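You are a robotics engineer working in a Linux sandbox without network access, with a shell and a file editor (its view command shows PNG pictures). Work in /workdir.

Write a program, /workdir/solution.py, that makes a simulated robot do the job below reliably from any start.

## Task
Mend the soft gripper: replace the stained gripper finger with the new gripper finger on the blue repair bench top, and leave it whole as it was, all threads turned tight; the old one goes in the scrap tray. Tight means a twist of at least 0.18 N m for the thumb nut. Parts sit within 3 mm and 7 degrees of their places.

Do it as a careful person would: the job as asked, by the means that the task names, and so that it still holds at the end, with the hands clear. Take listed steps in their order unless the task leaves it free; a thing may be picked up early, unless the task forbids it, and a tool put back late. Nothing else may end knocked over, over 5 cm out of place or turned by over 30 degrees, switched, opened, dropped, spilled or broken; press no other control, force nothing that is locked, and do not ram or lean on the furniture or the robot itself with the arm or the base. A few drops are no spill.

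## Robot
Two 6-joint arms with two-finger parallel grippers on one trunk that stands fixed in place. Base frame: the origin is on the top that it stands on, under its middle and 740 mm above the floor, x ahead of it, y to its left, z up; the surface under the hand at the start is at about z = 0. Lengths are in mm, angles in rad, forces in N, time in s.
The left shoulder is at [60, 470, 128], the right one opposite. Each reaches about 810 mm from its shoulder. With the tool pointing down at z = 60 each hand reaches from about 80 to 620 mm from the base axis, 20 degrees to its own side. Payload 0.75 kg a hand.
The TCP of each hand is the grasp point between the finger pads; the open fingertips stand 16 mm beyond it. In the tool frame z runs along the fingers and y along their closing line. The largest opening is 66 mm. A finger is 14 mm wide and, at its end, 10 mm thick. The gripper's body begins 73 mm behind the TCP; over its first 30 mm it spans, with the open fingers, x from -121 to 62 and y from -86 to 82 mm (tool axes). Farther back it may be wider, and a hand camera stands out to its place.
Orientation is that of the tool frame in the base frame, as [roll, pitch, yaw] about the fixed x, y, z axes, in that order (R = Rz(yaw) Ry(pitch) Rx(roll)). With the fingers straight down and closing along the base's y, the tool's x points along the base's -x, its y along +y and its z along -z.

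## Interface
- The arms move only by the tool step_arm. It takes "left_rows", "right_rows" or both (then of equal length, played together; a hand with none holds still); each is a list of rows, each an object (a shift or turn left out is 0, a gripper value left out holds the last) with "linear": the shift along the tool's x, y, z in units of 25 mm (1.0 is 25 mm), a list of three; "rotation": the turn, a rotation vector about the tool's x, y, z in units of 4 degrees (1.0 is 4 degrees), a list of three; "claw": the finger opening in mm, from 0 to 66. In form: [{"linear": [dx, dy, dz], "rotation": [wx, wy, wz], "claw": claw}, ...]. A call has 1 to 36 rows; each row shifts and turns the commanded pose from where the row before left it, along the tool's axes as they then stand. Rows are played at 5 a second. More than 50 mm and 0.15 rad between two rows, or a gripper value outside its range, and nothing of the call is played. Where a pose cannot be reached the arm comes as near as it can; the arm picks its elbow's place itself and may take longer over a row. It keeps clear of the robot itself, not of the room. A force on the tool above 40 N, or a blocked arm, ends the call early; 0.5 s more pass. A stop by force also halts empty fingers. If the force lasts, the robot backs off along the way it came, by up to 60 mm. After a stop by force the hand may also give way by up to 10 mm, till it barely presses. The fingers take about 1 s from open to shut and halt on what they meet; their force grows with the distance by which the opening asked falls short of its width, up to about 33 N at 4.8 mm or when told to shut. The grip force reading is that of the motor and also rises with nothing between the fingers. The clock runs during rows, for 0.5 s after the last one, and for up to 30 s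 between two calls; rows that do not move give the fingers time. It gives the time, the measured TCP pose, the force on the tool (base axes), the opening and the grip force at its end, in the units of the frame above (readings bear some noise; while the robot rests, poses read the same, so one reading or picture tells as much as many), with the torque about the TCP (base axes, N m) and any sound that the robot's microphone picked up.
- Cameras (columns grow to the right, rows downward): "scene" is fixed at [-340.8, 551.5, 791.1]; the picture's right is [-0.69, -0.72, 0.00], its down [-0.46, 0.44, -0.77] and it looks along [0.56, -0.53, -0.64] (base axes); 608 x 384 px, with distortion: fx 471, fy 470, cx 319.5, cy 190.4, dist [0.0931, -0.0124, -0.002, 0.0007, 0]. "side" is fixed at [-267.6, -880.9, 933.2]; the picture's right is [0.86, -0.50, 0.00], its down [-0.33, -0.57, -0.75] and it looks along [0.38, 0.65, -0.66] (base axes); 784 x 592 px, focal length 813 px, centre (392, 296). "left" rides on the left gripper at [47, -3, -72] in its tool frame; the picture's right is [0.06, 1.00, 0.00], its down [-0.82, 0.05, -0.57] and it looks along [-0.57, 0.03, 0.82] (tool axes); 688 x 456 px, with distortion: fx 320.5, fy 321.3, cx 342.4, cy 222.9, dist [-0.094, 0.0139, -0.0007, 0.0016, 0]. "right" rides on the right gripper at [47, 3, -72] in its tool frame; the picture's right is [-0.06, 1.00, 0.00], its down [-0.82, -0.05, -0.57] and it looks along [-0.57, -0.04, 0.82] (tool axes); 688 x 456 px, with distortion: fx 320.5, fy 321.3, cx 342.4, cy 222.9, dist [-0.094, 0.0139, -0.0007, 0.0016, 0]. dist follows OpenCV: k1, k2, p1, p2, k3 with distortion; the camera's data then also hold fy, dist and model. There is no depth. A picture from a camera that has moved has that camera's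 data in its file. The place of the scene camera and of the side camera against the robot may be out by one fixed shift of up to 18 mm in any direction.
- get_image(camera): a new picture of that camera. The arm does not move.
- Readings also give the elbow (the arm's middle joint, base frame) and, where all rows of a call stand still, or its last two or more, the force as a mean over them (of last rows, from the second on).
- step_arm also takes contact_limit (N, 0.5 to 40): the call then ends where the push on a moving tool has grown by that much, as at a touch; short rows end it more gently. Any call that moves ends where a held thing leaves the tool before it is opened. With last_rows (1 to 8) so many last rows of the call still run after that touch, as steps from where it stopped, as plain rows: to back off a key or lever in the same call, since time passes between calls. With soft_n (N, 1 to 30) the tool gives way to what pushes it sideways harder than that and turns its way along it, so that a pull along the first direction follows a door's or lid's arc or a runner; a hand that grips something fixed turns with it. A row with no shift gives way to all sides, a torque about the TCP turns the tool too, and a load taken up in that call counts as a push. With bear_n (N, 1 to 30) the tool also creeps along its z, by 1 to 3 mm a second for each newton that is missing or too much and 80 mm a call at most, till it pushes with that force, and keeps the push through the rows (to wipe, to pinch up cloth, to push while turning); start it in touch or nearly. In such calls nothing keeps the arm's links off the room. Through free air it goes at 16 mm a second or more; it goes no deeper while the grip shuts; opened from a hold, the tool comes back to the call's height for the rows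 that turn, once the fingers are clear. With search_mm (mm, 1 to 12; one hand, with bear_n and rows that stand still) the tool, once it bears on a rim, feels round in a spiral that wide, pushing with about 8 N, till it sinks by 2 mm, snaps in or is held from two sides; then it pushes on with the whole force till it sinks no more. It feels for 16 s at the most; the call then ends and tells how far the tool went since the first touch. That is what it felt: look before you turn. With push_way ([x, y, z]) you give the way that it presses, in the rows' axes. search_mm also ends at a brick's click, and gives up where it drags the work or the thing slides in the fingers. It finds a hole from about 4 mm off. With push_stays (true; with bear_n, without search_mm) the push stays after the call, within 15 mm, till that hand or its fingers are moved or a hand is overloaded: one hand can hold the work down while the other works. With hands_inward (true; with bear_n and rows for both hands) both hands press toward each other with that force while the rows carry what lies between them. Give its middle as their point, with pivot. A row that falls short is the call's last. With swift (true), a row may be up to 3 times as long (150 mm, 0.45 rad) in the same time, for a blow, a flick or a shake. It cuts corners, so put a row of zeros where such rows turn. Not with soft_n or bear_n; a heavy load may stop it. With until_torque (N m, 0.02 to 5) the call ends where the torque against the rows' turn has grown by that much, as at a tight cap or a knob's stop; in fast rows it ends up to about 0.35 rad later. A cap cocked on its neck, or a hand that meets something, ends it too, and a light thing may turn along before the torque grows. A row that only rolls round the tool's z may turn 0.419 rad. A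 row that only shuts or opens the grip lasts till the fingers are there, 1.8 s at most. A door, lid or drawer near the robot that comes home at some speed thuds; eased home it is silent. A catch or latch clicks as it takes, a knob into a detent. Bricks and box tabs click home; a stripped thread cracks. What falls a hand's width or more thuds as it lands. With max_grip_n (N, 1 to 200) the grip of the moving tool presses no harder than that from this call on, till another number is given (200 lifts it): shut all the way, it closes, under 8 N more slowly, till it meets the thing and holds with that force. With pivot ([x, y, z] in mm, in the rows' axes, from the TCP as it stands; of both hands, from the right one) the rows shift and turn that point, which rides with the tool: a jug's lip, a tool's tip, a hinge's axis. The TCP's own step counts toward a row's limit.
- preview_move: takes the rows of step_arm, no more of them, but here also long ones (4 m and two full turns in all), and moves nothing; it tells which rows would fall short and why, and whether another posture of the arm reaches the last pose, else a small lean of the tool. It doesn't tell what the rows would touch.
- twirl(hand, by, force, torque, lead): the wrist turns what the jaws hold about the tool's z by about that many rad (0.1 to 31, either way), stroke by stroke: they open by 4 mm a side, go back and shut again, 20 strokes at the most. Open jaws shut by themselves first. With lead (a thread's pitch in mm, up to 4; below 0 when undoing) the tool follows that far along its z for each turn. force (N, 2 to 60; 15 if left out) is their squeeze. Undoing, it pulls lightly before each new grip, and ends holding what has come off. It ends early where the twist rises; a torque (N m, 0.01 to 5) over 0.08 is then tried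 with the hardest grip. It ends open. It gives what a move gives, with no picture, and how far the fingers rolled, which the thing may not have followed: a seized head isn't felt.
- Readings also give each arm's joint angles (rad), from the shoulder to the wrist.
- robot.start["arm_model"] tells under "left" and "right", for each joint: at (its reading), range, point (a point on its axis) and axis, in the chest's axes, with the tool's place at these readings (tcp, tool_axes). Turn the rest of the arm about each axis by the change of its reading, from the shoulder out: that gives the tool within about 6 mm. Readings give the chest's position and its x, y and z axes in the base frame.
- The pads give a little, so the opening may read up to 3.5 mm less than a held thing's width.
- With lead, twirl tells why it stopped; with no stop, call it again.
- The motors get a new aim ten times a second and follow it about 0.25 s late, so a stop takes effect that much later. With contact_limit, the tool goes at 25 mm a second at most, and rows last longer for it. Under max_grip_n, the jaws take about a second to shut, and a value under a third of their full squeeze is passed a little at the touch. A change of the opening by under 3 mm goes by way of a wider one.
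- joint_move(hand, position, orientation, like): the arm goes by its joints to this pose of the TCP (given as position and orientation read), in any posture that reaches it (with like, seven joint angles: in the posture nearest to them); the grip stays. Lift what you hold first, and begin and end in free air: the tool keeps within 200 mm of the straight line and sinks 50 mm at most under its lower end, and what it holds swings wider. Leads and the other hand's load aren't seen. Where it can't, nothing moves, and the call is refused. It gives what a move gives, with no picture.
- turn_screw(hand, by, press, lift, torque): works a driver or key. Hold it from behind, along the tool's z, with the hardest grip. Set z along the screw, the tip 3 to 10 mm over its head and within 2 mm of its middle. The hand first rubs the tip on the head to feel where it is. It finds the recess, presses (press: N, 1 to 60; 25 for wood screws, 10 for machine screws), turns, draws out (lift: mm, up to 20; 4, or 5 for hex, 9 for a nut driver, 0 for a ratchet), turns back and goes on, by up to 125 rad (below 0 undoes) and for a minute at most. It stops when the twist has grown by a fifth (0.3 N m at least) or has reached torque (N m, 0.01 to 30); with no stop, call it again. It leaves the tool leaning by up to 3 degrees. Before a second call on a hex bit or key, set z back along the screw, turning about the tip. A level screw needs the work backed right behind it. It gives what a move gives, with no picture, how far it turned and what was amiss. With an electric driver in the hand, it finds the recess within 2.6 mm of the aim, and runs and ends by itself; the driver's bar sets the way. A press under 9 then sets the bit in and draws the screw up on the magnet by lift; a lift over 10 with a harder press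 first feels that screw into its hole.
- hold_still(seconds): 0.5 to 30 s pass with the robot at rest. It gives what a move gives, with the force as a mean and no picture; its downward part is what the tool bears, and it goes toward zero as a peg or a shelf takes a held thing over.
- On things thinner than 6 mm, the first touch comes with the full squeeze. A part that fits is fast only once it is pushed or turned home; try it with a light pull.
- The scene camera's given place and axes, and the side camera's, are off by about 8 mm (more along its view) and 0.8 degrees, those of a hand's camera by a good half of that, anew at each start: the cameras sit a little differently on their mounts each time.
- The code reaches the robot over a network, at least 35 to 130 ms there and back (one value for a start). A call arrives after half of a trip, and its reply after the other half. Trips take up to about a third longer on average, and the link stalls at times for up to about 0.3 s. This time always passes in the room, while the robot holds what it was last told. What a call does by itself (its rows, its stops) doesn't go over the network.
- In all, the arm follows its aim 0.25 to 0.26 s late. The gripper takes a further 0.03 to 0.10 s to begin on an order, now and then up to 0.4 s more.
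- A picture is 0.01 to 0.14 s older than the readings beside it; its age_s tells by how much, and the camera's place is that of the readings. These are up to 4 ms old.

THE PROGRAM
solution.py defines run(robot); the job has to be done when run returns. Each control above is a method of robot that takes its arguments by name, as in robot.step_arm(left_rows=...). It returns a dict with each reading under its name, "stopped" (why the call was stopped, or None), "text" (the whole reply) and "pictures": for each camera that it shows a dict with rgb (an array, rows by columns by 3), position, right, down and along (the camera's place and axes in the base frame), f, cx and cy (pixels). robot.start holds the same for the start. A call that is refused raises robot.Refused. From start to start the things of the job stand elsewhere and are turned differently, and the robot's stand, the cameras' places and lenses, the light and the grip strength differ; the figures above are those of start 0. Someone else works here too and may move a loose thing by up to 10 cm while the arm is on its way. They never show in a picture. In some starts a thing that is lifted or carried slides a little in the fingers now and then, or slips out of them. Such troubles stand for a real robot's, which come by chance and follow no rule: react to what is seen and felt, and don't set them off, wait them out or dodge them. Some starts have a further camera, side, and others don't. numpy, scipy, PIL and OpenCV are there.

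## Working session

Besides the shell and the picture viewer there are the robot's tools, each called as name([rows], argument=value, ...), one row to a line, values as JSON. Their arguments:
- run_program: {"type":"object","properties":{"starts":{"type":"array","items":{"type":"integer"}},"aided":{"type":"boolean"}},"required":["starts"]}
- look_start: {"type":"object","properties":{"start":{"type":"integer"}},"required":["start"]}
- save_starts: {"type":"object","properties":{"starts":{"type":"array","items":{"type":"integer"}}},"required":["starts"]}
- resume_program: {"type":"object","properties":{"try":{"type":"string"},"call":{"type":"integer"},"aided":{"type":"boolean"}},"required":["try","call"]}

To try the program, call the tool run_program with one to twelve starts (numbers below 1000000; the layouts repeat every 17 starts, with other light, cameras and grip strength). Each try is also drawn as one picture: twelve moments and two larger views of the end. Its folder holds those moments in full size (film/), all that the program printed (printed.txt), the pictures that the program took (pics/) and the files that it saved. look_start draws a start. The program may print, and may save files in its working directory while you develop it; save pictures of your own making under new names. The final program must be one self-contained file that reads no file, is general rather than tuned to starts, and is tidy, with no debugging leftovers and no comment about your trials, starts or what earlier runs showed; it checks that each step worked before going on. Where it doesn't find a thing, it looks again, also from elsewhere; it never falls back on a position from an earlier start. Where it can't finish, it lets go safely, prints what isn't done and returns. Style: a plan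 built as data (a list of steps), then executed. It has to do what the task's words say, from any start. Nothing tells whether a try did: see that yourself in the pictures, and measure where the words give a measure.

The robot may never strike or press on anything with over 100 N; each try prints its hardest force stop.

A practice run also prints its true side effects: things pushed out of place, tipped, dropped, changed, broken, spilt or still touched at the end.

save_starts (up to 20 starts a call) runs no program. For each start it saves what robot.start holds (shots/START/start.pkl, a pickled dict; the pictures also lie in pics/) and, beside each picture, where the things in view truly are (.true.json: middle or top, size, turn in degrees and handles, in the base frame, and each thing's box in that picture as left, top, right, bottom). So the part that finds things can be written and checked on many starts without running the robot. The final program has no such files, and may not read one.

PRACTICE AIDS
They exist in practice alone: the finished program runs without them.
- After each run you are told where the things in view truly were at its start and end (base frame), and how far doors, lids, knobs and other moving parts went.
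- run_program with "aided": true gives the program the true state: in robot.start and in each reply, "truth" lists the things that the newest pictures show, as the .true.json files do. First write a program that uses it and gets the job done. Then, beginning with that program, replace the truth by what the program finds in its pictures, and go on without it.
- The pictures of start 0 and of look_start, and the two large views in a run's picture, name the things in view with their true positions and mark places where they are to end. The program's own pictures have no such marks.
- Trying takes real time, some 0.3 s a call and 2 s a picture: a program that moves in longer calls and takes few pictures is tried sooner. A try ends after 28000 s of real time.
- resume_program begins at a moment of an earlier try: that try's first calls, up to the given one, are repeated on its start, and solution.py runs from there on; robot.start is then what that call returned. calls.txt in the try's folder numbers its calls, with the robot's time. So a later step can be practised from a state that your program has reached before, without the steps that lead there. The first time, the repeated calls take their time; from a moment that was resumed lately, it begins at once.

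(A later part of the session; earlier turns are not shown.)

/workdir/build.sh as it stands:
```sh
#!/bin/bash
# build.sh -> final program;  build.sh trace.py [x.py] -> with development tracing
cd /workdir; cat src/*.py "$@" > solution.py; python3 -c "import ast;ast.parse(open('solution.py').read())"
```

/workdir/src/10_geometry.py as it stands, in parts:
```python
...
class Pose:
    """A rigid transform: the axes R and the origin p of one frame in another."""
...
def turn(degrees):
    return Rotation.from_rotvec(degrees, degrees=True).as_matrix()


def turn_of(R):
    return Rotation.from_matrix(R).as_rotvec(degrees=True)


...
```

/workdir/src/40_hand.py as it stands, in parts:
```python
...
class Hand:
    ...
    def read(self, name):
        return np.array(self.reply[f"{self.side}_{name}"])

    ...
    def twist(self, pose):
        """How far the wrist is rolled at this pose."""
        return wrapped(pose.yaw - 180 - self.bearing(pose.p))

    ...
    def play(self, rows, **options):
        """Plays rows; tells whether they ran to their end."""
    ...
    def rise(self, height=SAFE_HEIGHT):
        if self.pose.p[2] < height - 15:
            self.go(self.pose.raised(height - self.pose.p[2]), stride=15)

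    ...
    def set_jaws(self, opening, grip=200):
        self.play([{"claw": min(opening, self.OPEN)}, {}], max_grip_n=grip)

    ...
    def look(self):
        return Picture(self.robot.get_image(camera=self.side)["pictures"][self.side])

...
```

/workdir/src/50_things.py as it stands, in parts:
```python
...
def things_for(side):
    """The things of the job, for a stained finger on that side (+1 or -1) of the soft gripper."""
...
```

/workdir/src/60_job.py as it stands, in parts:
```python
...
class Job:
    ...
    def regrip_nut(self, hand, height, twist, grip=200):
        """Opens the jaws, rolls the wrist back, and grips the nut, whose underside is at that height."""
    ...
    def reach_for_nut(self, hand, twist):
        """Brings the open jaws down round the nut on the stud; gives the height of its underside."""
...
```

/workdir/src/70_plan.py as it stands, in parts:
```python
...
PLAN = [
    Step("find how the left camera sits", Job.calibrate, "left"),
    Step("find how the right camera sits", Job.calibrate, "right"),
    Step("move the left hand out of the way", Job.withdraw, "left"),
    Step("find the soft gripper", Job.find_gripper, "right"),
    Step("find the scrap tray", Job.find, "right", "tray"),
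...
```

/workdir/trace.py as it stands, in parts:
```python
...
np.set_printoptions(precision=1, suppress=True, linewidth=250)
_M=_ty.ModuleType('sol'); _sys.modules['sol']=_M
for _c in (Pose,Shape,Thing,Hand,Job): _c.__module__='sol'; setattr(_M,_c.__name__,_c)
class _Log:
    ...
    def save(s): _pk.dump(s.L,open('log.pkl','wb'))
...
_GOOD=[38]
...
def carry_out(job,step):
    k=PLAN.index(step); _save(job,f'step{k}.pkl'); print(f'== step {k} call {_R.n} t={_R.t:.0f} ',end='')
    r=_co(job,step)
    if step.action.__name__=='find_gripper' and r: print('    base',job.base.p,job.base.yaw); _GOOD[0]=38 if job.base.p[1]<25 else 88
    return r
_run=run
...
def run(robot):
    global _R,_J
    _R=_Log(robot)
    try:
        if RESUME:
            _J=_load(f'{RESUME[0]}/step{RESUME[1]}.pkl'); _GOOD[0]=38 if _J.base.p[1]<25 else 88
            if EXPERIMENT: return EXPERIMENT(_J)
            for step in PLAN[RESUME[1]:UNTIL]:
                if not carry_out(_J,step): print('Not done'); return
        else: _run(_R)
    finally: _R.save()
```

View /workdir/runs/011_start7/film.png

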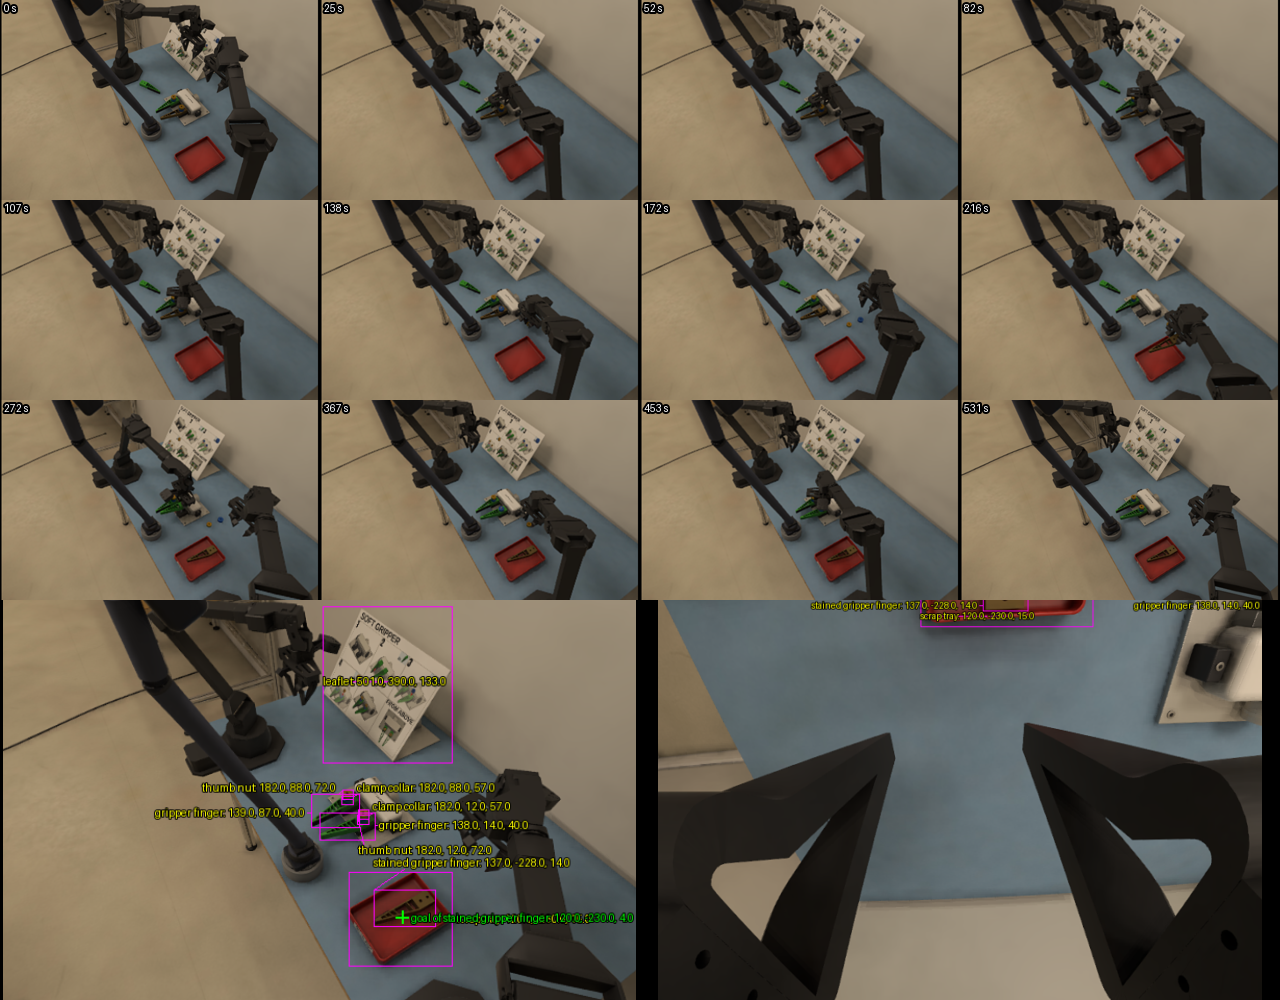

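```bash
cd /workdir && python3 - <<'E'
s=open('trace.py').read()
s=s.replace("_M=_ty.ModuleType('sol')","""_print=print; _T=open('trace.txt','w')
def print(*a,**k): _print(*a,**k,file=_T,flush=True)
_M=_ty.ModuleType('sol')""")
s=s.replace("""        else: _run(_R)
    finally: _R.save()""","""        elif EXPERIMENT:
            job=Job(_R)
            for step in PLAN[:UNTIL]: assert carry_out(job,step)
            EXPERIMENT(job)
        else: _run(_R)
    finally:
        _R.save(); L=open('trace.txt').read().split('\\n')
        _print('\\n'.join([l[:110] for l in L if l.startswith(('  ','Done','Not')) and not l.startswith('   ')][-6:]))""")
open('trace.py','w').write(s)
E
cat > x.py <<'E'
def _exp(job):
    h=job.hands['right']
    height=job.reach_for_nut(h,60); job.regrip_nut(h,height,60)
    def show(tag):
        T=[t for t in h.reply.get('truth',[]) if t['name']=='thumb nut' and t['centre'][1]<_GOOD[0]-10]
        print('X',tag,'j7',round(np.degrees(h.read('joint angles')[6]),1),'tw',round(h.twist(h.pose),1),'cmd',round(h.twist(h.command)+turn_of(h.error.R)[2],1),'Tz',h.read('torque')[2],'w',h.opening,[(t['yaw'],t['centre'][2]) for t in T])
    h.look()
    def r(d):
        h.command=h.command@Pose(turn([0,0,d])); h.play([{'rotation':[0,0,d/4]},{},{},{}]); show(d)
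    for k in range(14): r(-2)
    for k in range(40): r(2)
    h.set_jaws(46); h.look(); show('open'); h.rise()
EXPERIMENT=_exp; UNTIL=4
E
./build.sh trace.py x.py
```

```text
(no output)
```

run_program(starts=[0,7], aided=true)

```text
start 0: the program ran to its end; ended at 112 s after 73 calls; force stops 0; side effects: none; picture: runs/012_start0/film.png
truly, at the start (base frame, mm): gripper finger middle [139.0, 37.0, 40.0], turned 90.0 degrees; gripper finger middle [216.0, 254.0, 10.0], turned 141.0 degrees; clamp collar middle [182.0, 38.0, 57.0], turned -90.0 degrees; clamp collar middle [182.0, -38.0, 57.0], turned -90.0 degrees; thumb nut middle [182.0, 38.0, 72.0], turned -90.0 degrees; thumb nut middle [182.0, -38.0, 72.0], turned -90.0 degrees; stained gripper finger middle [138.0, -37.0, 40.0], turned -90.0 degrees; grip scrap top [120.0, -280.0, 4.0], turned -90.0 degrees; scrap tray middle [120.0, -280.0, 15.0], turned -90.0 degrees; leaflet middle [486.0, 320.0, 133.0], turned -84.0 degrees
truly, at the end (base frame, mm): gripper finger middle [139.0, 37.0, 40.0], turned 90.0 degrees; gripper finger middle [216.0, 254.0, 10.0], turned 141.0 degrees; clamp collar middle [182.0, 38.0, 57.0], turned -90.0 degrees; clamp collar middle [182.0, -38.0, 57.0], turned -90.0 degrees; thumb nut middle [182.0, 38.0, 72.0], turned -90.0 degrees; thumb nut middle [182.0, -38.0, 72.0], turned -119.0 degrees; stained gripper finger middle [138.0, -37.0, 40.0], turned -90.0 degrees; grip scrap top [120.0, -280.0, 4.0], turned -90.0 degrees; scrap tray middle [120.0, -280.0, 15.0], turned -90.0 degrees; leaflet middle [486.0, 320.0, 133.0], turned -84.0 degrees

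start 7: the program ran to its end; ended at 103 s after 72 calls; force stops 0; side effects: none; picture: runs/012_start7/film.png
truly, at the start (base frame, mm): gripper finger middle [139.0, 87.0, 40.0], turned 90.0 degrees; gripper finger middle [139.0, 271.0, 10.0], turned 30.0 degrees; clamp collar middle [182.0, 88.0, 57.0], turned -90.0 degrees; clamp collar middle [182.0, 12.0, 57.0], turned -90.0 degrees; thumb nut middle [182.0, 88.0, 72.0], turned -90.0 degrees; thumb nut middle [182.0, 12.0, 72.0], turned -90.0 degrees; stained gripper finger middle [139.0, 13.0, 40.0], turned -90.0 degrees; grip scrap top [120.0, -230.0, 4.0], turned -90.0 degrees; leaflet middle [501.0, 390.0, 133.0], turned -89.0 degrees; scrap tray middle [120.0, -230.0, 15.0], turned -90.0 degrees
truly, at the end (base frame, mm): gripper finger middle [139.0, 87.0, 40.0], turned 90.0 degrees; gripper finger middle [139.0, 271.0, 10.0], turned 30.0 degrees; clamp collar middle [182.0, 88.0, 57.0], turned -90.0 degrees; clamp collar middle [182.0, 12.0, 57.0], turned -90.0 degrees; thumb nut middle [182.0, 88.0, 72.0], turned -90.0 degrees; thumb nut middle [182.0, 12.0, 72.0], turned -119.0 degrees; stained gripper finger middle [139.0, 13.0, 40.0], turned -90.0 degrees; grip scrap top [120.0, -230.0, 4.0], turned -90.0 degrees; scrap tray middle [120.0, -230.0, 15.0], turned -90.0 degrees; leaflet middle [501.0, 390.0, 133.0], turned -89.0 degrees
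```

```bash
cd /workdir && paste <(grep -E "^X|TEXT|STOP" runs/012_start0/trace.txt | cut -c1-80) <(grep -E "^X|TEXT|STOP" runs/012_start7/trace.txt| cut -c1-80)
```

```text
X -2 j7 -59.7 tw 61.6 cmd 60.8 Tz -0.06 w 24.4 [(-89.0, 72.0)]	X -2 j7 -63.4 tw 61.4 cmd 61.9 Tz -0.12 w 24.3 [(-89.0, 72.0)]
X -2 j7 -61.6 tw 63.5 cmd 62.8 Tz -0.05 w 24.4 [(-87.0, 72.0)]	X -2 j7 -65.4 tw 63.4 cmd 63.8 Tz -0.09 w 24.3 [(-87.0, 72.0)]
X -2 j7 -63.8 tw 65.8 cmd 64.8 Tz -0.06 w 24.4 [(-85.0, 72.0)]	X -2 j7 -67.3 tw 65.4 cmd 65.8 Tz -0.07 w 24.3 [(-85.0, 72.0)]
X -2 j7 -65.5 tw 67.4 cmd 66.8 Tz -0.02 w 24.4 [(-83.0, 72.0)]	X -2 j7 -69.4 tw 67.4 cmd 67.8 Tz -0.08 w 24.3 [(-83.0, 72.0)]
X -2 j7 -67.5 tw 69.5 cmd 68.8 Tz -0.1 w 24.4 [(-81.0, 72.0)]	X -2 j7 -71.4 tw 69.5 cmd 69.8 Tz -0.08 w 24.3 [(-81.0, 72.0)]
X -2 j7 -69.7 tw 71.7 cmd 70.8 Tz -0.07 w 24.4 [(-79.0, 72.0)]	X -2 j7 -73.5 tw 71.5 cmd 71.8 Tz -0.06 w 24.3 [(-79.0, 72.0)]
X -2 j7 -71.6 tw 73.6 cmd 72.8 Tz -0.02 w 24.4 [(-77.0, 72.0)]	X -2 j7 -75.6 tw 73.7 cmd 73.8 Tz -0.07 w 24.3 [(-77.0, 72.0)]
X -2 j7 -73.6 tw 75.6 cmd 74.8 Tz -0.05 w 24.4 [(-75.0, 72.0)]	X -2 j7 -77.9 tw 75.9 cmd 75.8 Tz -0.07 w 24.3 [(-74.0, 72.0)]
X -2 j7 -75.7 tw 77.7 cmd 76.8 Tz -0.07 w 24.4 [(-73.0, 72.0)]	X -2 j7 -79.5 tw 77.6 cmd 77.8 Tz -0.06 w 24.3 [(-73.0, 72.0)]
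X -2 j7 -77.7 tw 79.7 cmd 78.8 Tz -0.04 w 24.4 [(-71.0, 72.0)]	X -2 j7 -81.7 tw 79.7 cmd 79.8 Tz 0.01 w 24.3 [(-71.0, 72.0)]
X -2 j7 -79.9 tw 81.9 cmd 80.8 Tz -0.03 w 24.4 [(-69.0, 72.0)]	X -2 j7 -83.6 tw 81.6 cmd 81.8 Tz -0.05 w 24.3 [(-69.0, 72.0)]
X -2 j7 -81.7 tw 83.8 cmd 82.8 Tz -0.03 w 24.4 [(-67.0, 72.0)]	X -2 j7 -85.9 tw 83.9 cmd 83.8 Tz -0.07 w 24.3 [(-66.0, 72.0)]
X -2 j7 -84.0 tw 86.0 cmd 84.8 Tz 0.0 w 24.4 [(-65.0, 72.0)]	X -2 j7 -87.6 tw 85.6 cmd 85.8 Tz -0.02 w 24.3 [(-65.0, 72.0)]
X -2 j7 -85.9 tw 87.9 cmd 86.8 Tz -0.03 w 24.4 [(-63.0, 72.0)]	X -2 j7 -89.8 tw 87.8 cmd 87.8 Tz -0.04 w 24.3 [(-63.0, 72.0)]
X 2 j7 -84.7 tw 86.7 cmd 84.8 Tz 0.03 w 24.4 [(-64.0, 72.0)]	X 2 j7 -88.4 tw 86.5 cmd 85.8 Tz 0.04 w 24.3 [(-64.0, 72.0)]
X 2 j7 -82.6 tw 84.7 cmd 82.8 Tz 0.05 w 24.4 [(-66.0, 72.0)]	X 2 j7 -86.7 tw 84.7 cmd 83.8 Tz 0.05 w 24.3 [(-66.0, 72.0)]
X 2 j7 -80.4 tw 82.5 cmd 80.8 Tz 0.04 w 24.4 [(-69.0, 72.0)]	X 2 j7 -84.2 tw 82.3 cmd 81.8 Tz 0.04 w 24.3 [(-68.0, 72.0)]
X 2 j7 -78.7 tw 80.7 cmd 78.8 Tz 0.05 w 24.4 [(-70.0, 72.0)]	X 2 j7 -82.5 tw 80.5 cmd 79.8 Tz 0.03 w 24.3 [(-70.0, 72.0)]
X 2 j7 -76.8 tw 78.8 cmd 76.8 Tz 0.04 w 24.4 [(-72.0, 72.0)]	X 2 j7 -80.5 tw 78.5 cmd 77.8 Tz 0.07 w 24.3 [(-72.0, 72.0)]
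X 2 j7 -74.7 tw 76.7 cmd 74.8 Tz 0.05 w 24.4 [(-74.0, 72.0)]	X 2 j7 -78.9 tw 76.9 cmd 75.8 Tz 0.07 w 24.3 [(-73.0, 72.0)]
X 2 j7 -72.8 tw 74.8 cmd 72.8 Tz 0.04 w 24.4 [(-76.0, 72.0)]	X 2 j7 -76.6 tw 74.6 cmd 73.8 Tz 0.06 w 24.3 [(-76.0, 72.0)]
X 2 j7 -70.8 tw 72.8 cmd 70.8 Tz 0.09 w 24.4 [(-78.0, 72.0)]	X 2 j7 -74.4 tw 72.5 cmd 71.8 Tz 0.07 w 24.3 [(-78.0, 72.0)]
X 2 j7 -69.1 tw 71.1 cmd 68.8 Tz 0.07 w 24.4 [(-80.0, 72.0)]	X 2 j7 -72.8 tw 70.8 cmd 69.8 Tz 0.1 w 24.3 [(-80.0, 72.0)]
X 2 j7 -66.8 tw 68.8 cmd 66.8 Tz 0.13 w 24.4 [(-82.0, 72.0)]	X 2 j7 -70.7 tw 68.8 cmd 67.8 Tz 0.07 w 24.3 [(-82.0, 72.0)]
X 2 j7 -65.1 tw 67.1 cmd 64.8 Tz 0.08 w 24.4 [(-84.0, 72.0)]	X 2 j7 -68.7 tw 66.7 cmd 65.8 Tz 0.08 w 24.3 [(-84.0, 72.0)]
X 2 j7 -63.2 tw 65.2 cmd 62.8 Tz 0.12 w 24.4 [(-86.0, 72.0)]	X 2 j7 -66.7 tw 64.7 cmd 63.8 Tz 0.07 w 24.3 [(-86.0, 72.0)]
X 2 j7 -61.0 tw 63.0 cmd 60.8 Tz 0.09 w 24.4 [(-88.0, 72.0)]	X 2 j7 -64.7 tw 62.9 cmd 61.9 Tz 0.08 w 24.3 [(-88.0, 72.0)]
X 2 j7 -59.1 tw 61.1 cmd 58.8 Tz 0.12 w 24.4 [(-90.0, 72.0)]	X 2 j7 -63.1 tw 61.1 cmd 59.9 Tz 0.13 w 24.3 [(-89.0, 72.0)]
X 2 j7 -56.9 tw 58.9 cmd 56.8 Tz 0.12 w 24.4 [(-92.0, 72.0)]	X 2 j7 -60.7 tw 58.8 cmd 57.9 Tz 0.1 w 24.3 [(-92.0, 72.0)]
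X 2 j7 -55.3 tw 57.3 cmd 54.8 Tz 0.13 w 24.4 [(-94.0, 72.0)]	X 2 j7 -58.9 tw 56.9 cmd 55.9 Tz 0.11 w 24.3 [(-93.0, 72.0)]
X 2 j7 -53.4 tw 55.3 cmd 52.8 Tz 0.12 w 24.4 [(-96.0, 72.0)]	X 2 j7 -57.1 tw 55.1 cmd 53.9 Tz 0.15 w 24.3 [(-95.0, 72.0)]
X 2 j7 -51.4 tw 53.4 cmd 50.8 Tz 0.15 w 24.4 [(-98.0, 72.0)]	X 2 j7 -55.4 tw 53.5 cmd 51.9 Tz 0.16 w 24.3 [(-97.0, 72.0)]
X 2 j7 -49.6 tw 51.6 cmd 48.8 Tz 0.16 w 24.4 [(-99.0, 72.0)]	X 2 j7 -53.3 tw 51.5 cmd 49.9 Tz 0.15 w 24.3 [(-99.0, 72.0)]
X 2 j7 -47.4 tw 49.4 cmd 46.8 Tz 0.18 w 24.4 [(-102.0, 72.0)]	X 2 j7 -51.3 tw 49.5 cmd 47.9 Tz 0.18 w 24.3 [(-101.0, 72.0)]
X 2 j7 -45.9 tw 47.8 cmd 44.8 Tz 0.2 w 24.4 [(-103.0, 72.0)]	X 2 j7 -49.4 tw 47.5 cmd 45.9 Tz 0.2 w 24.3 [(-103.0, 72.0)]
X 2 j7 -43.9 tw 45.9 cmd 42.8 Tz 0.2 w 24.4 [(-105.0, 72.0)]	X 2 j7 -48.0 tw 46.1 cmd 43.9 Tz 0.24 w 24.3 [(-104.0, 72.0)]
X 2 j7 -42.1 tw 44.2 cmd 40.8 Tz 0.28 w 24.4 [(-107.0, 72.0)]	X 2 j7 -45.9 tw 44.0 cmd 41.9 Tz 0.21 w 24.3 [(-106.0, 72.0)]
X 2 j7 -40.0 tw 42.1 cmd 38.8 Tz 0.27 w 24.4 [(-109.0, 72.0)]	X 2 j7 -44.0 tw 42.1 cmd 39.9 Tz 0.25 w 24.3 [(-108.0, 72.0)]
X 2 j7 -38.1 tw 40.2 cmd 36.8 Tz 0.32 w 24.4 [(-111.0, 72.0)]	X 2 j7 -42.3 tw 40.4 cmd 37.9 Tz 0.31 w 24.3 [(-109.0, 72.0)]
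X 2 j7 -36.4 tw 38.4 cmd 34.8 Tz 0.34 w 24.4 [(-112.0, 72.0)]	X 2 j7 -40.5 tw 38.6 cmd 35.9 Tz 0.33 w 24.4 [(-111.0, 72.0)]
X 2 j7 -34.8 tw 36.8 cmd 32.8 Tz 0.32 w 24.4 [(-113.0, 72.0)]	X 2 j7 -38.5 tw 36.7 cmd 33.9 Tz 0.34 w 24.4 [(-112.0, 72.0)]
X 2 j7 -32.8 tw 34.8 cmd 30.8 Tz 0.37 w 24.4 [(-115.0, 72.0)]	X 2 j7 -36.7 tw 34.8 cmd 31.9 Tz 0.37 w 24.4 [(-113.0, 72.0)]
X 2 j7 -31.0 tw 33.0 cmd 28.8 Tz 0.38 w 24.2 [(-116.0, 72.0)]	X 2 j7 -34.8 tw 33.0 cmd 29.9 Tz 0.42 w 24.4 [(-114.0, 72.0)]
X 2 j7 -29.0 tw 31.1 cmd 26.8 Tz 0.44 w 24.2 [(-117.0, 72.0)]	X 2 j7 -33.1 tw 31.3 cmd 27.9 Tz 0.42 w 24.4 [(-116.0, 72.0)]
X 2 j7 -26.8 tw 28.9 cmd 24.8 Tz 0.38 w 24.7 [(-118.0, 72.0)]	X 2 j7 -31.1 tw 29.3 cmd 25.9 Tz 0.42 w 24.5 [(-117.0, 72.0)]
X 2 j7 -24.6 tw 26.6 cmd 22.8 Tz 0.29 w 24.8 [(-118.0, 72.0)]	X 2 j7 -28.6 tw 26.8 cmd 23.9 Tz 0.4 w 24.6 [(-118.0, 72.0)]
X 2 j7 -22.1 tw 24.2 cmd 20.8 Tz 0.33 w 24.7 [(-118.0, 72.0)]	X 2 j7 -26.6 tw 24.7 cmd 21.9 Tz 0.35 w 24.7 [(-118.0, 72.0)]
X 2 j7 -20.1 tw 22.2 cmd 18.8 Tz 0.28 w 24.8 [(-119.0, 72.0)]	X 2 j7 -24.7 tw 22.9 cmd 19.8 Tz 0.35 w 24.6 [(-118.0, 72.0)]
X 2 j7 -18.0 tw 20.0 cmd 16.8 Tz 0.27 w 24.8 [(-119.0, 72.0)]	X 2 j7 -22.3 tw 20.5 cmd 17.8 Tz 0.3 w 24.7 [(-119.0, 72.0)]
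X 2 j7 -15.7 tw 17.9 cmd 14.8 Tz 0.25 w 24.8 [(-119.0, 72.0)]	X 2 j7 -20.3 tw 18.5 cmd 15.8 Tz 0.26 w 24.7 [(-119.0, 72.0)]
X 2 j7 -13.9 tw 15.9 cmd 12.8 Tz 0.21 w 24.8 [(-119.0, 72.0)]	X 2 j7 -18.2 tw 16.3 cmd 13.8 Tz 0.27 w 24.7 [(-119.0, 72.0)]
X 2 j7 -11.3 tw 13.4 cmd 10.8 Tz 0.19 w 24.7 [(-119.0, 72.0)]	X 2 j7 -15.8 tw 13.9 cmd 11.8 Tz 0.24 w 24.7 [(-119.0, 72.0)]
X 2 j7 -9.5 tw 11.5 cmd 8.8 Tz 0.11 w 24.7 [(-119.0, 72.0)]	X 2 j7 -13.7 tw 11.8 cmd 9.8 Tz 0.19 w 24.6 [(-119.0, 72.0)]
X 2 j7 -6.6 tw 8.6 cmd 6.8 Tz 0.09 w 24.3 [(-119.0, 72.0)]	X 2 j7 -11.2 tw 9.4 cmd 7.8 Tz 0.11 w 24.8 [(-119.0, 72.0)]
X open j7 -6.2 tw 8.2 cmd 6.8 Tz 0.0 w 45.6 [(-119.0, 72.0)]	X open j7 -10.3 tw 8.4 cmd 7.8 Tz 0.01 w 46.0 [(-119.0, 72.0)]
```

```bash
cd /workdir && cat > x.py <<'E'
def _exp(job):
    h=job.hands['right']
    if _R.start['right_position'][0]!=377.2 or 1:
        job.side=1; job.things=things_for(1)
    def show(tag):
        T=[t for t in h.reply.get('truth',[]) if t['name']=='thumb nut']
        print('X',tag,'tw',round(h.twist(h.pose),1),'lag',round(h.twist(h.pose)-h.twist(h.command)-turn_of(h.error.R)[2],1),'Tz',h.read('torque')[2],'w',h.opening,[t['yaw'] for t in T])
    def r(d):
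        h.command=h.command@Pose(turn([0,0,d])); h.play([{'rotation':[0,0,d/4]},{},{},{},{},{}]); show(d)
    for side in (1,-1):
        job.side=side; job.things=things_for(side)
        height=job.reach_for_nut(h,60); h.look(); show('open')
        for k in range(3): r(1)
        job.regrip_nut(h,height,57)
        show('grip')
        for k in range(22): r(1)
        h.set_jaws(46); h.look(); show('open'); h.rise()
EXPERIMENT=_exp; UNTIL=4
E
./build.sh trace.py x.py
```

```text
(no output)
```

run_program(starts=[0,7], aided=true)

```text
start 0: the program ran to its end; ended at 149 s after 86 calls; force stops 0; side effects: none; picture: runs/013_start0/film.png
truly, at the start (base frame, mm): gripper finger middle [139.0, 37.0, 40.0], turned 90.0 degrees; gripper finger middle [216.0, 254.0, 10.0], turned 141.0 degrees; clamp collar middle [182.0, 38.0, 57.0], turned -90.0 degrees; clamp collar middle [182.0, -38.0, 57.0], turned -90.0 degrees; thumb nut middle [182.0, 38.0, 72.0], turned -90.0 degrees; thumb nut middle [182.0, -38.0, 72.0], turned -90.0 degrees; stained gripper finger middle [138.0, -37.0, 40.0], turned -90.0 degrees; grip scrap top [120.0, -280.0, 4.0], turned -90.0 degrees; scrap tray middle [120.0, -280.0, 15.0], turned -90.0 degrees; leaflet middle [486.0, 320.0, 133.0], turned -84.0 degrees
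truly, at the end (base frame, mm): gripper finger middle [139.0, 37.0, 40.0], turned 90.0 degrees; gripper finger middle [216.0, 254.0, 10.0], turned 141.0 degrees; clamp collar middle [182.0, 38.0, 57.0], turned -90.0 degrees; clamp collar middle [182.0, -38.0, 57.0], turned -90.0 degrees; thumb nut middle [182.0, 38.0, 72.0], turned -110.0 degrees; thumb nut middle [182.0, -38.0, 72.0], turned -111.0 degrees; stained gripper finger middle [138.0, -37.0, 40.0], turned -90.0 degrees; grip scrap top [120.0, -280.0, 4.0], turned -90.0 degrees; scrap tray middle [120.0, -280.0, 15.0], turned -90.0 degrees; leaflet middle [486.0, 320.0, 133.0], turned -84.0 degrees

start 7: the program ran to its end; ended at 143 s after 90 calls; force stops 0; side effects: none; picture: runs/013_start7/film.png
truly, at the start (base frame, mm): gripper finger middle [139.0, 87.0, 40.0], turned 90.0 degrees; gripper finger middle [139.0, 271.0, 10.0], turned 30.0 degrees; clamp collar middle [182.0, 88.0, 57.0], turned -90.0 degrees; clamp collar middle [182.0, 12.0, 57.0], turned -90.0 degrees; thumb nut middle [182.0, 88.0, 72.0], turned -90.0 degrees; thumb nut middle [182.0, 12.0, 72.0], turned -90.0 degrees; stained gripper finger middle [139.0, 13.0, 40.0], turned -90.0 degrees; grip scrap top [120.0, -230.0, 4.0], turned -90.0 degrees; leaflet middle [501.0, 390.0, 133.0], turned -89.0 degrees; scrap tray middle [120.0, -230.0, 15.0], turned -90.0 degrees
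truly, at the end (base frame, mm): gripper finger middle [139.0, 87.0, 40.0], turned 90.0 degrees; gripper finger middle [139.0, 271.0, 10.0], turned 30.0 degrees; clamp collar middle [182.0, 88.0, 57.0], turned -90.0 degrees; clamp collar middle [182.0, 12.0, 57.0], turned -90.0 degrees; thumb nut middle [182.0, 88.0, 72.0], turned -109.0 degrees; thumb nut middle [182.0, 12.0, 72.0], turned -110.0 degrees; stained gripper finger middle [139.0, 13.0, 40.0], turned -90.0 degrees; grip scrap top [120.0, -230.0, 4.0], turned -90.0 degrees; scrap tray middle [120.0, -230.0, 15.0], turned -90.0 degrees; leaflet middle [501.0, 390.0, 133.0], turned -89.0 degrees
```

```bash
cd /workdir && paste <(grep -E "^X|TEXT|STOP" runs/013_start0/trace.txt | cut -c1-80) <(grep -E "^X|TEXT|STOP" runs/013_start7/trace.txt| cut -c1-80)
```

```text
X open tw 59.7 lag 1.0 Tz -0.03 w 45.9 [-90.0, -90.0]	      TEXT ['right hand out of reach, approached as far as the arm can: row 26 (
X 1 tw 59.0 lag 1.3 Tz 0.02 w 45.9 [-90.0, -90.0]	      TEXT ['right hand out of reach, approached as far as the arm can: row 1 (r
X 1 tw 58.2 lag 1.5 Tz 0.03 w 45.9 [-90.0, -90.0]	      TEXT ['right hand out of reach, approached as far as the arm can: row 1 (r
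X 1 tw 57.1 lag 1.4 Tz 0.03 w 45.9 [-90.0, -90.0]	X open tw 60.0 lag -9.2 Tz 0.0 w 45.8 [-90.0, -90.0]
X grip tw 57.1 lag 1.2 Tz 0.01 w 24.4 [-90.0, -90.0]	X 1 tw 59.2 lag -8.9 Tz 0.01 w 45.8 [-90.0, -90.0]
X 1 tw 56.7 lag 1.8 Tz 0.06 w 24.4 [-91.0, -90.0]	X 1 tw 58.3 lag -8.8 Tz 0.0 w 45.8 [-90.0, -90.0]
X 1 tw 55.8 lag 1.9 Tz 0.09 w 24.4 [-91.0, -90.0]	X 1 tw 57.1 lag -9.0 Tz 0.01 w 45.8 [-90.0, -90.0]
X 1 tw 55.2 lag 2.3 Tz 0.09 w 24.4 [-92.0, -90.0]	X grip tw 57.6 lag -8.9 Tz 0.06 w 24.4 [-90.0, -90.0]
X 1 tw 53.9 lag 2.0 Tz 0.08 w 24.4 [-93.0, -90.0]	X 1 tw 57.2 lag -8.3 Tz 0.1 w 24.4 [-91.0, -90.0]
X 1 tw 53.0 lag 2.1 Tz 0.11 w 24.4 [-94.0, -90.0]	X 1 tw 56.2 lag -8.3 Tz 0.1 w 24.4 [-92.0, -90.0]
X 1 tw 52.2 lag 2.3 Tz 0.15 w 24.4 [-95.0, -90.0]	X 1 tw 55.3 lag -8.2 Tz 0.12 w 24.4 [-93.0, -90.0]
X 1 tw 50.9 lag 2.0 Tz 0.12 w 24.4 [-96.0, -90.0]	X 1 tw 54.3 lag -8.2 Tz 0.1 w 24.4 [-94.0, -90.0]
X 1 tw 50.2 lag 2.3 Tz 0.14 w 24.4 [-97.0, -90.0]	X 1 tw 52.9 lag -8.6 Tz 0.11 w 24.4 [-95.0, -90.0]
X 1 tw 49.1 lag 2.2 Tz 0.17 w 24.4 [-98.0, -90.0]	X 1 tw 52.2 lag -8.3 Tz 0.1 w 24.4 [-96.0, -90.0]
X 1 tw 48.1 lag 2.2 Tz 0.18 w 24.4 [-99.0, -90.0]	X 1 tw 51.5 lag -7.9 Tz 0.13 w 24.5 [-96.0, -90.0]
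X 1 tw 47.1 lag 2.2 Tz 0.19 w 24.4 [-100.0, -90.0]	X 1 tw 50.3 lag -8.2 Tz 0.12 w 24.5 [-97.0, -90.0]
X 1 tw 46.1 lag 2.2 Tz 0.15 w 24.4 [-101.0, -90.0]	X 1 tw 49.3 lag -8.2 Tz 0.11 w 24.5 [-98.0, -90.0]
X 1 tw 45.2 lag 2.3 Tz 0.18 w 24.4 [-102.0, -90.0]	X 1 tw 48.7 lag -7.8 Tz 0.16 w 24.5 [-99.0, -90.0]
X 1 tw 44.3 lag 2.4 Tz 0.2 w 24.4 [-103.0, -90.0]	X 1 tw 47.7 lag -7.8 Tz 0.15 w 24.5 [-100.0, -90.0]
X 1 tw 43.4 lag 2.5 Tz 0.21 w 24.4 [-104.0, -90.0]	X 1 tw 46.6 lag -7.9 Tz 0.18 w 24.5 [-101.0, -90.0]
X 1 tw 42.6 lag 2.7 Tz 0.19 w 24.4 [-105.0, -90.0]	X 1 tw 45.7 lag -7.8 Tz 0.17 w 24.5 [-102.0, -90.0]
X 1 tw 41.7 lag 2.8 Tz 0.19 w 24.4 [-106.0, -90.0]	X 1 tw 44.9 lag -7.6 Tz 0.22 w 24.5 [-102.0, -90.0]
X 1 tw 40.6 lag 2.7 Tz 0.22 w 24.4 [-107.0, -90.0]	X 1 tw 43.6 lag -7.8 Tz 0.22 w 24.5 [-104.0, -90.0]
X 1 tw 39.6 lag 2.7 Tz 0.21 w 24.4 [-108.0, -90.0]	X 1 tw 42.8 lag -7.7 Tz 0.24 w 24.5 [-104.0, -90.0]
X 1 tw 39.0 lag 3.1 Tz 0.22 w 24.4 [-108.0, -90.0]	X 1 tw 42.0 lag -7.5 Tz 0.23 w 24.5 [-105.0, -90.0]
X 1 tw 38.2 lag 3.3 Tz 0.23 w 24.4 [-109.0, -90.0]	X 1 tw 41.0 lag -7.5 Tz 0.23 w 24.5 [-106.0, -90.0]
X 1 tw 36.9 lag 3.0 Tz 0.27 w 24.4 [-110.0, -90.0]	X 1 tw 40.0 lag -7.5 Tz 0.25 w 24.5 [-107.0, -90.0]
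X open tw 35.5 lag 1.5 Tz 0.03 w 46.5 [-110.0, -90.0]	X 1 tw 39.1 lag -7.4 Tz 0.25 w 24.5 [-108.0, -90.0]
X open tw 60.2 lag 1.3 Tz 0.01 w 46.5 [-110.0, -90.0]	X 1 tw 38.1 lag -7.3 Tz 0.23 w 24.5 [-109.0, -90.0]
X 1 tw 59.4 lag 1.6 Tz 0.05 w 46.5 [-110.0, -90.0]	X 1 tw 37.4 lag -7.1 Tz 0.28 w 24.5 [-109.0, -90.0]
X 1 tw 58.6 lag 1.7 Tz 0.0 w 46.5 [-110.0, -90.0]	X open tw 37.4 lag -7.1 Tz -0.03 w 46.5 [-109.0, -90.0]
X 1 tw 57.5 lag 1.6 Tz 0.02 w 46.5 [-110.0, -90.0]	X open tw 59.7 lag -10.4 Tz 0.01 w 46.5 [-109.0, -90.0]
X grip tw 57.1 lag 1.4 Tz 0.02 w 24.3 [-110.0, -91.0]	X 1 tw 58.8 lag -10.3 Tz 0.05 w 46.5 [-109.0, -90.0]
X 1 tw 56.4 lag 1.7 Tz 0.07 w 24.3 [-110.0, -91.0]	X 1 tw 57.9 lag -10.2 Tz -0.01 w 46.5 [-109.0, -90.0]
X 1 tw 56.0 lag 2.3 Tz 0.12 w 24.3 [-110.0, -92.0]	X 1 tw 57.0 lag -10.1 Tz 0.03 w 46.5 [-109.0, -90.0]
X 1 tw 54.7 lag 2.0 Tz 0.09 w 24.3 [-110.0, -93.0]	X grip tw 57.1 lag -10.4 Tz 0.01 w 24.6 [-109.0, -90.0]
X 1 tw 53.6 lag 1.9 Tz 0.13 w 24.3 [-110.0, -94.0]	X 1 tw 56.8 lag -9.6 Tz 0.06 w 24.6 [-109.0, -90.0]
X 1 tw 52.8 lag 2.1 Tz 0.14 w 24.3 [-110.0, -95.0]	X 1 tw 56.0 lag -9.4 Tz 0.08 w 24.6 [-109.0, -91.0]
X 1 tw 51.8 lag 2.0 Tz 0.11 w 24.3 [-110.0, -96.0]	X 1 tw 54.8 lag -9.6 Tz 0.1 w 24.6 [-109.0, -92.0]
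X 1 tw 50.9 lag 2.2 Tz 0.13 w 24.3 [-110.0, -97.0]	X 1 tw 54.1 lag -9.3 Tz 0.1 w 24.6 [-109.0, -93.0]
X 1 tw 50.0 lag 2.3 Tz 0.1 w 24.3 [-110.0, -98.0]	X 1 tw 52.8 lag -9.6 Tz 0.14 w 24.6 [-109.0, -94.0]
X 1 tw 49.2 lag 2.5 Tz 0.15 w 24.3 [-110.0, -99.0]	X 1 tw 52.3 lag -9.2 Tz 0.13 w 24.6 [-109.0, -95.0]
X 1 tw 47.9 lag 2.1 Tz 0.12 w 24.3 [-110.0, -100.0]	X 1 tw 51.1 lag -9.3 Tz 0.12 w 24.6 [-109.0, -96.0]
X 1 tw 47.3 lag 2.6 Tz 0.18 w 24.3 [-110.0, -101.0]	X 1 tw 50.1 lag -9.3 Tz 0.12 w 24.6 [-109.0, -97.0]
X 1 tw 46.3 lag 2.5 Tz 0.2 w 24.3 [-110.0, -102.0]	X 1 tw 49.1 lag -9.4 Tz 0.14 w 24.6 [-109.0, -98.0]
X 1 tw 45.0 lag 2.2 Tz 0.15 w 24.3 [-110.0, -103.0]	X 1 tw 48.5 lag -8.9 Tz 0.17 w 24.6 [-109.0, -99.0]
X 1 tw 44.4 lag 2.7 Tz 0.16 w 24.3 [-110.0, -104.0]	X 1 tw 47.4 lag -9.0 Tz 0.18 w 24.6 [-109.0, -100.0]
X 1 tw 43.6 lag 2.9 Tz 0.22 w 24.3 [-110.0, -105.0]	X 1 tw 46.5 lag -8.9 Tz 0.14 w 24.6 [-109.0, -101.0]
X 1 tw 42.6 lag 2.9 Tz 0.23 w 24.3 [-110.0, -106.0]	X 1 tw 45.4 lag -9.0 Tz 0.19 w 24.6 [-109.0, -102.0]
X 1 tw 42.0 lag 3.3 Tz 0.22 w 24.3 [-110.0, -106.0]	X 1 tw 44.5 lag -8.9 Tz 0.2 w 24.6 [-109.0, -103.0]
X 1 tw 40.5 lag 2.8 Tz 0.21 w 24.3 [-110.0, -107.0]	X 1 tw 43.7 lag -8.8 Tz 0.22 w 24.6 [-109.0, -104.0]
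X 1 tw 39.9 lag 3.2 Tz 0.24 w 24.3 [-110.0, -108.0]	X 1 tw 42.5 lag -8.9 Tz 0.22 w 24.6 [-109.0, -105.0]
X 1 tw 38.7 lag 3.0 Tz 0.21 w 24.3 [-110.0, -109.0]	X 1 tw 41.9 lag -8.5 Tz 0.23 w 24.6 [-109.0, -105.0]
X 1 tw 38.0 lag 3.2 Tz 0.3 w 24.3 [-110.0, -110.0]	X 1 tw 40.9 lag -8.6 Tz 0.21 w 24.6 [-109.0, -106.0]
X 1 tw 37.3 lag 3.5 Tz 0.32 w 24.3 [-110.0, -111.0]	X 1 tw 39.9 lag -8.5 Tz 0.22 w 24.6 [-109.0, -107.0]
X open tw 35.0 lag 1.3 Tz -0.05 w 45.5 [-110.0, -111.0]	X 1 tw 39.1 lag -8.3 Tz 0.25 w 24.4 [-109.0, -108.0]
	X 1 tw 38.2 lag -8.3 Tz 0.27 w 24.4 [-109.0, -109.0]
	X 1 tw 37.1 lag -8.3 Tz 0.27 w 24.4 [-109.0, -110.0]
	X open tw 35.1 lag -10.3 Tz -0.05 w 46.6 [-109.0, -110.0]
```

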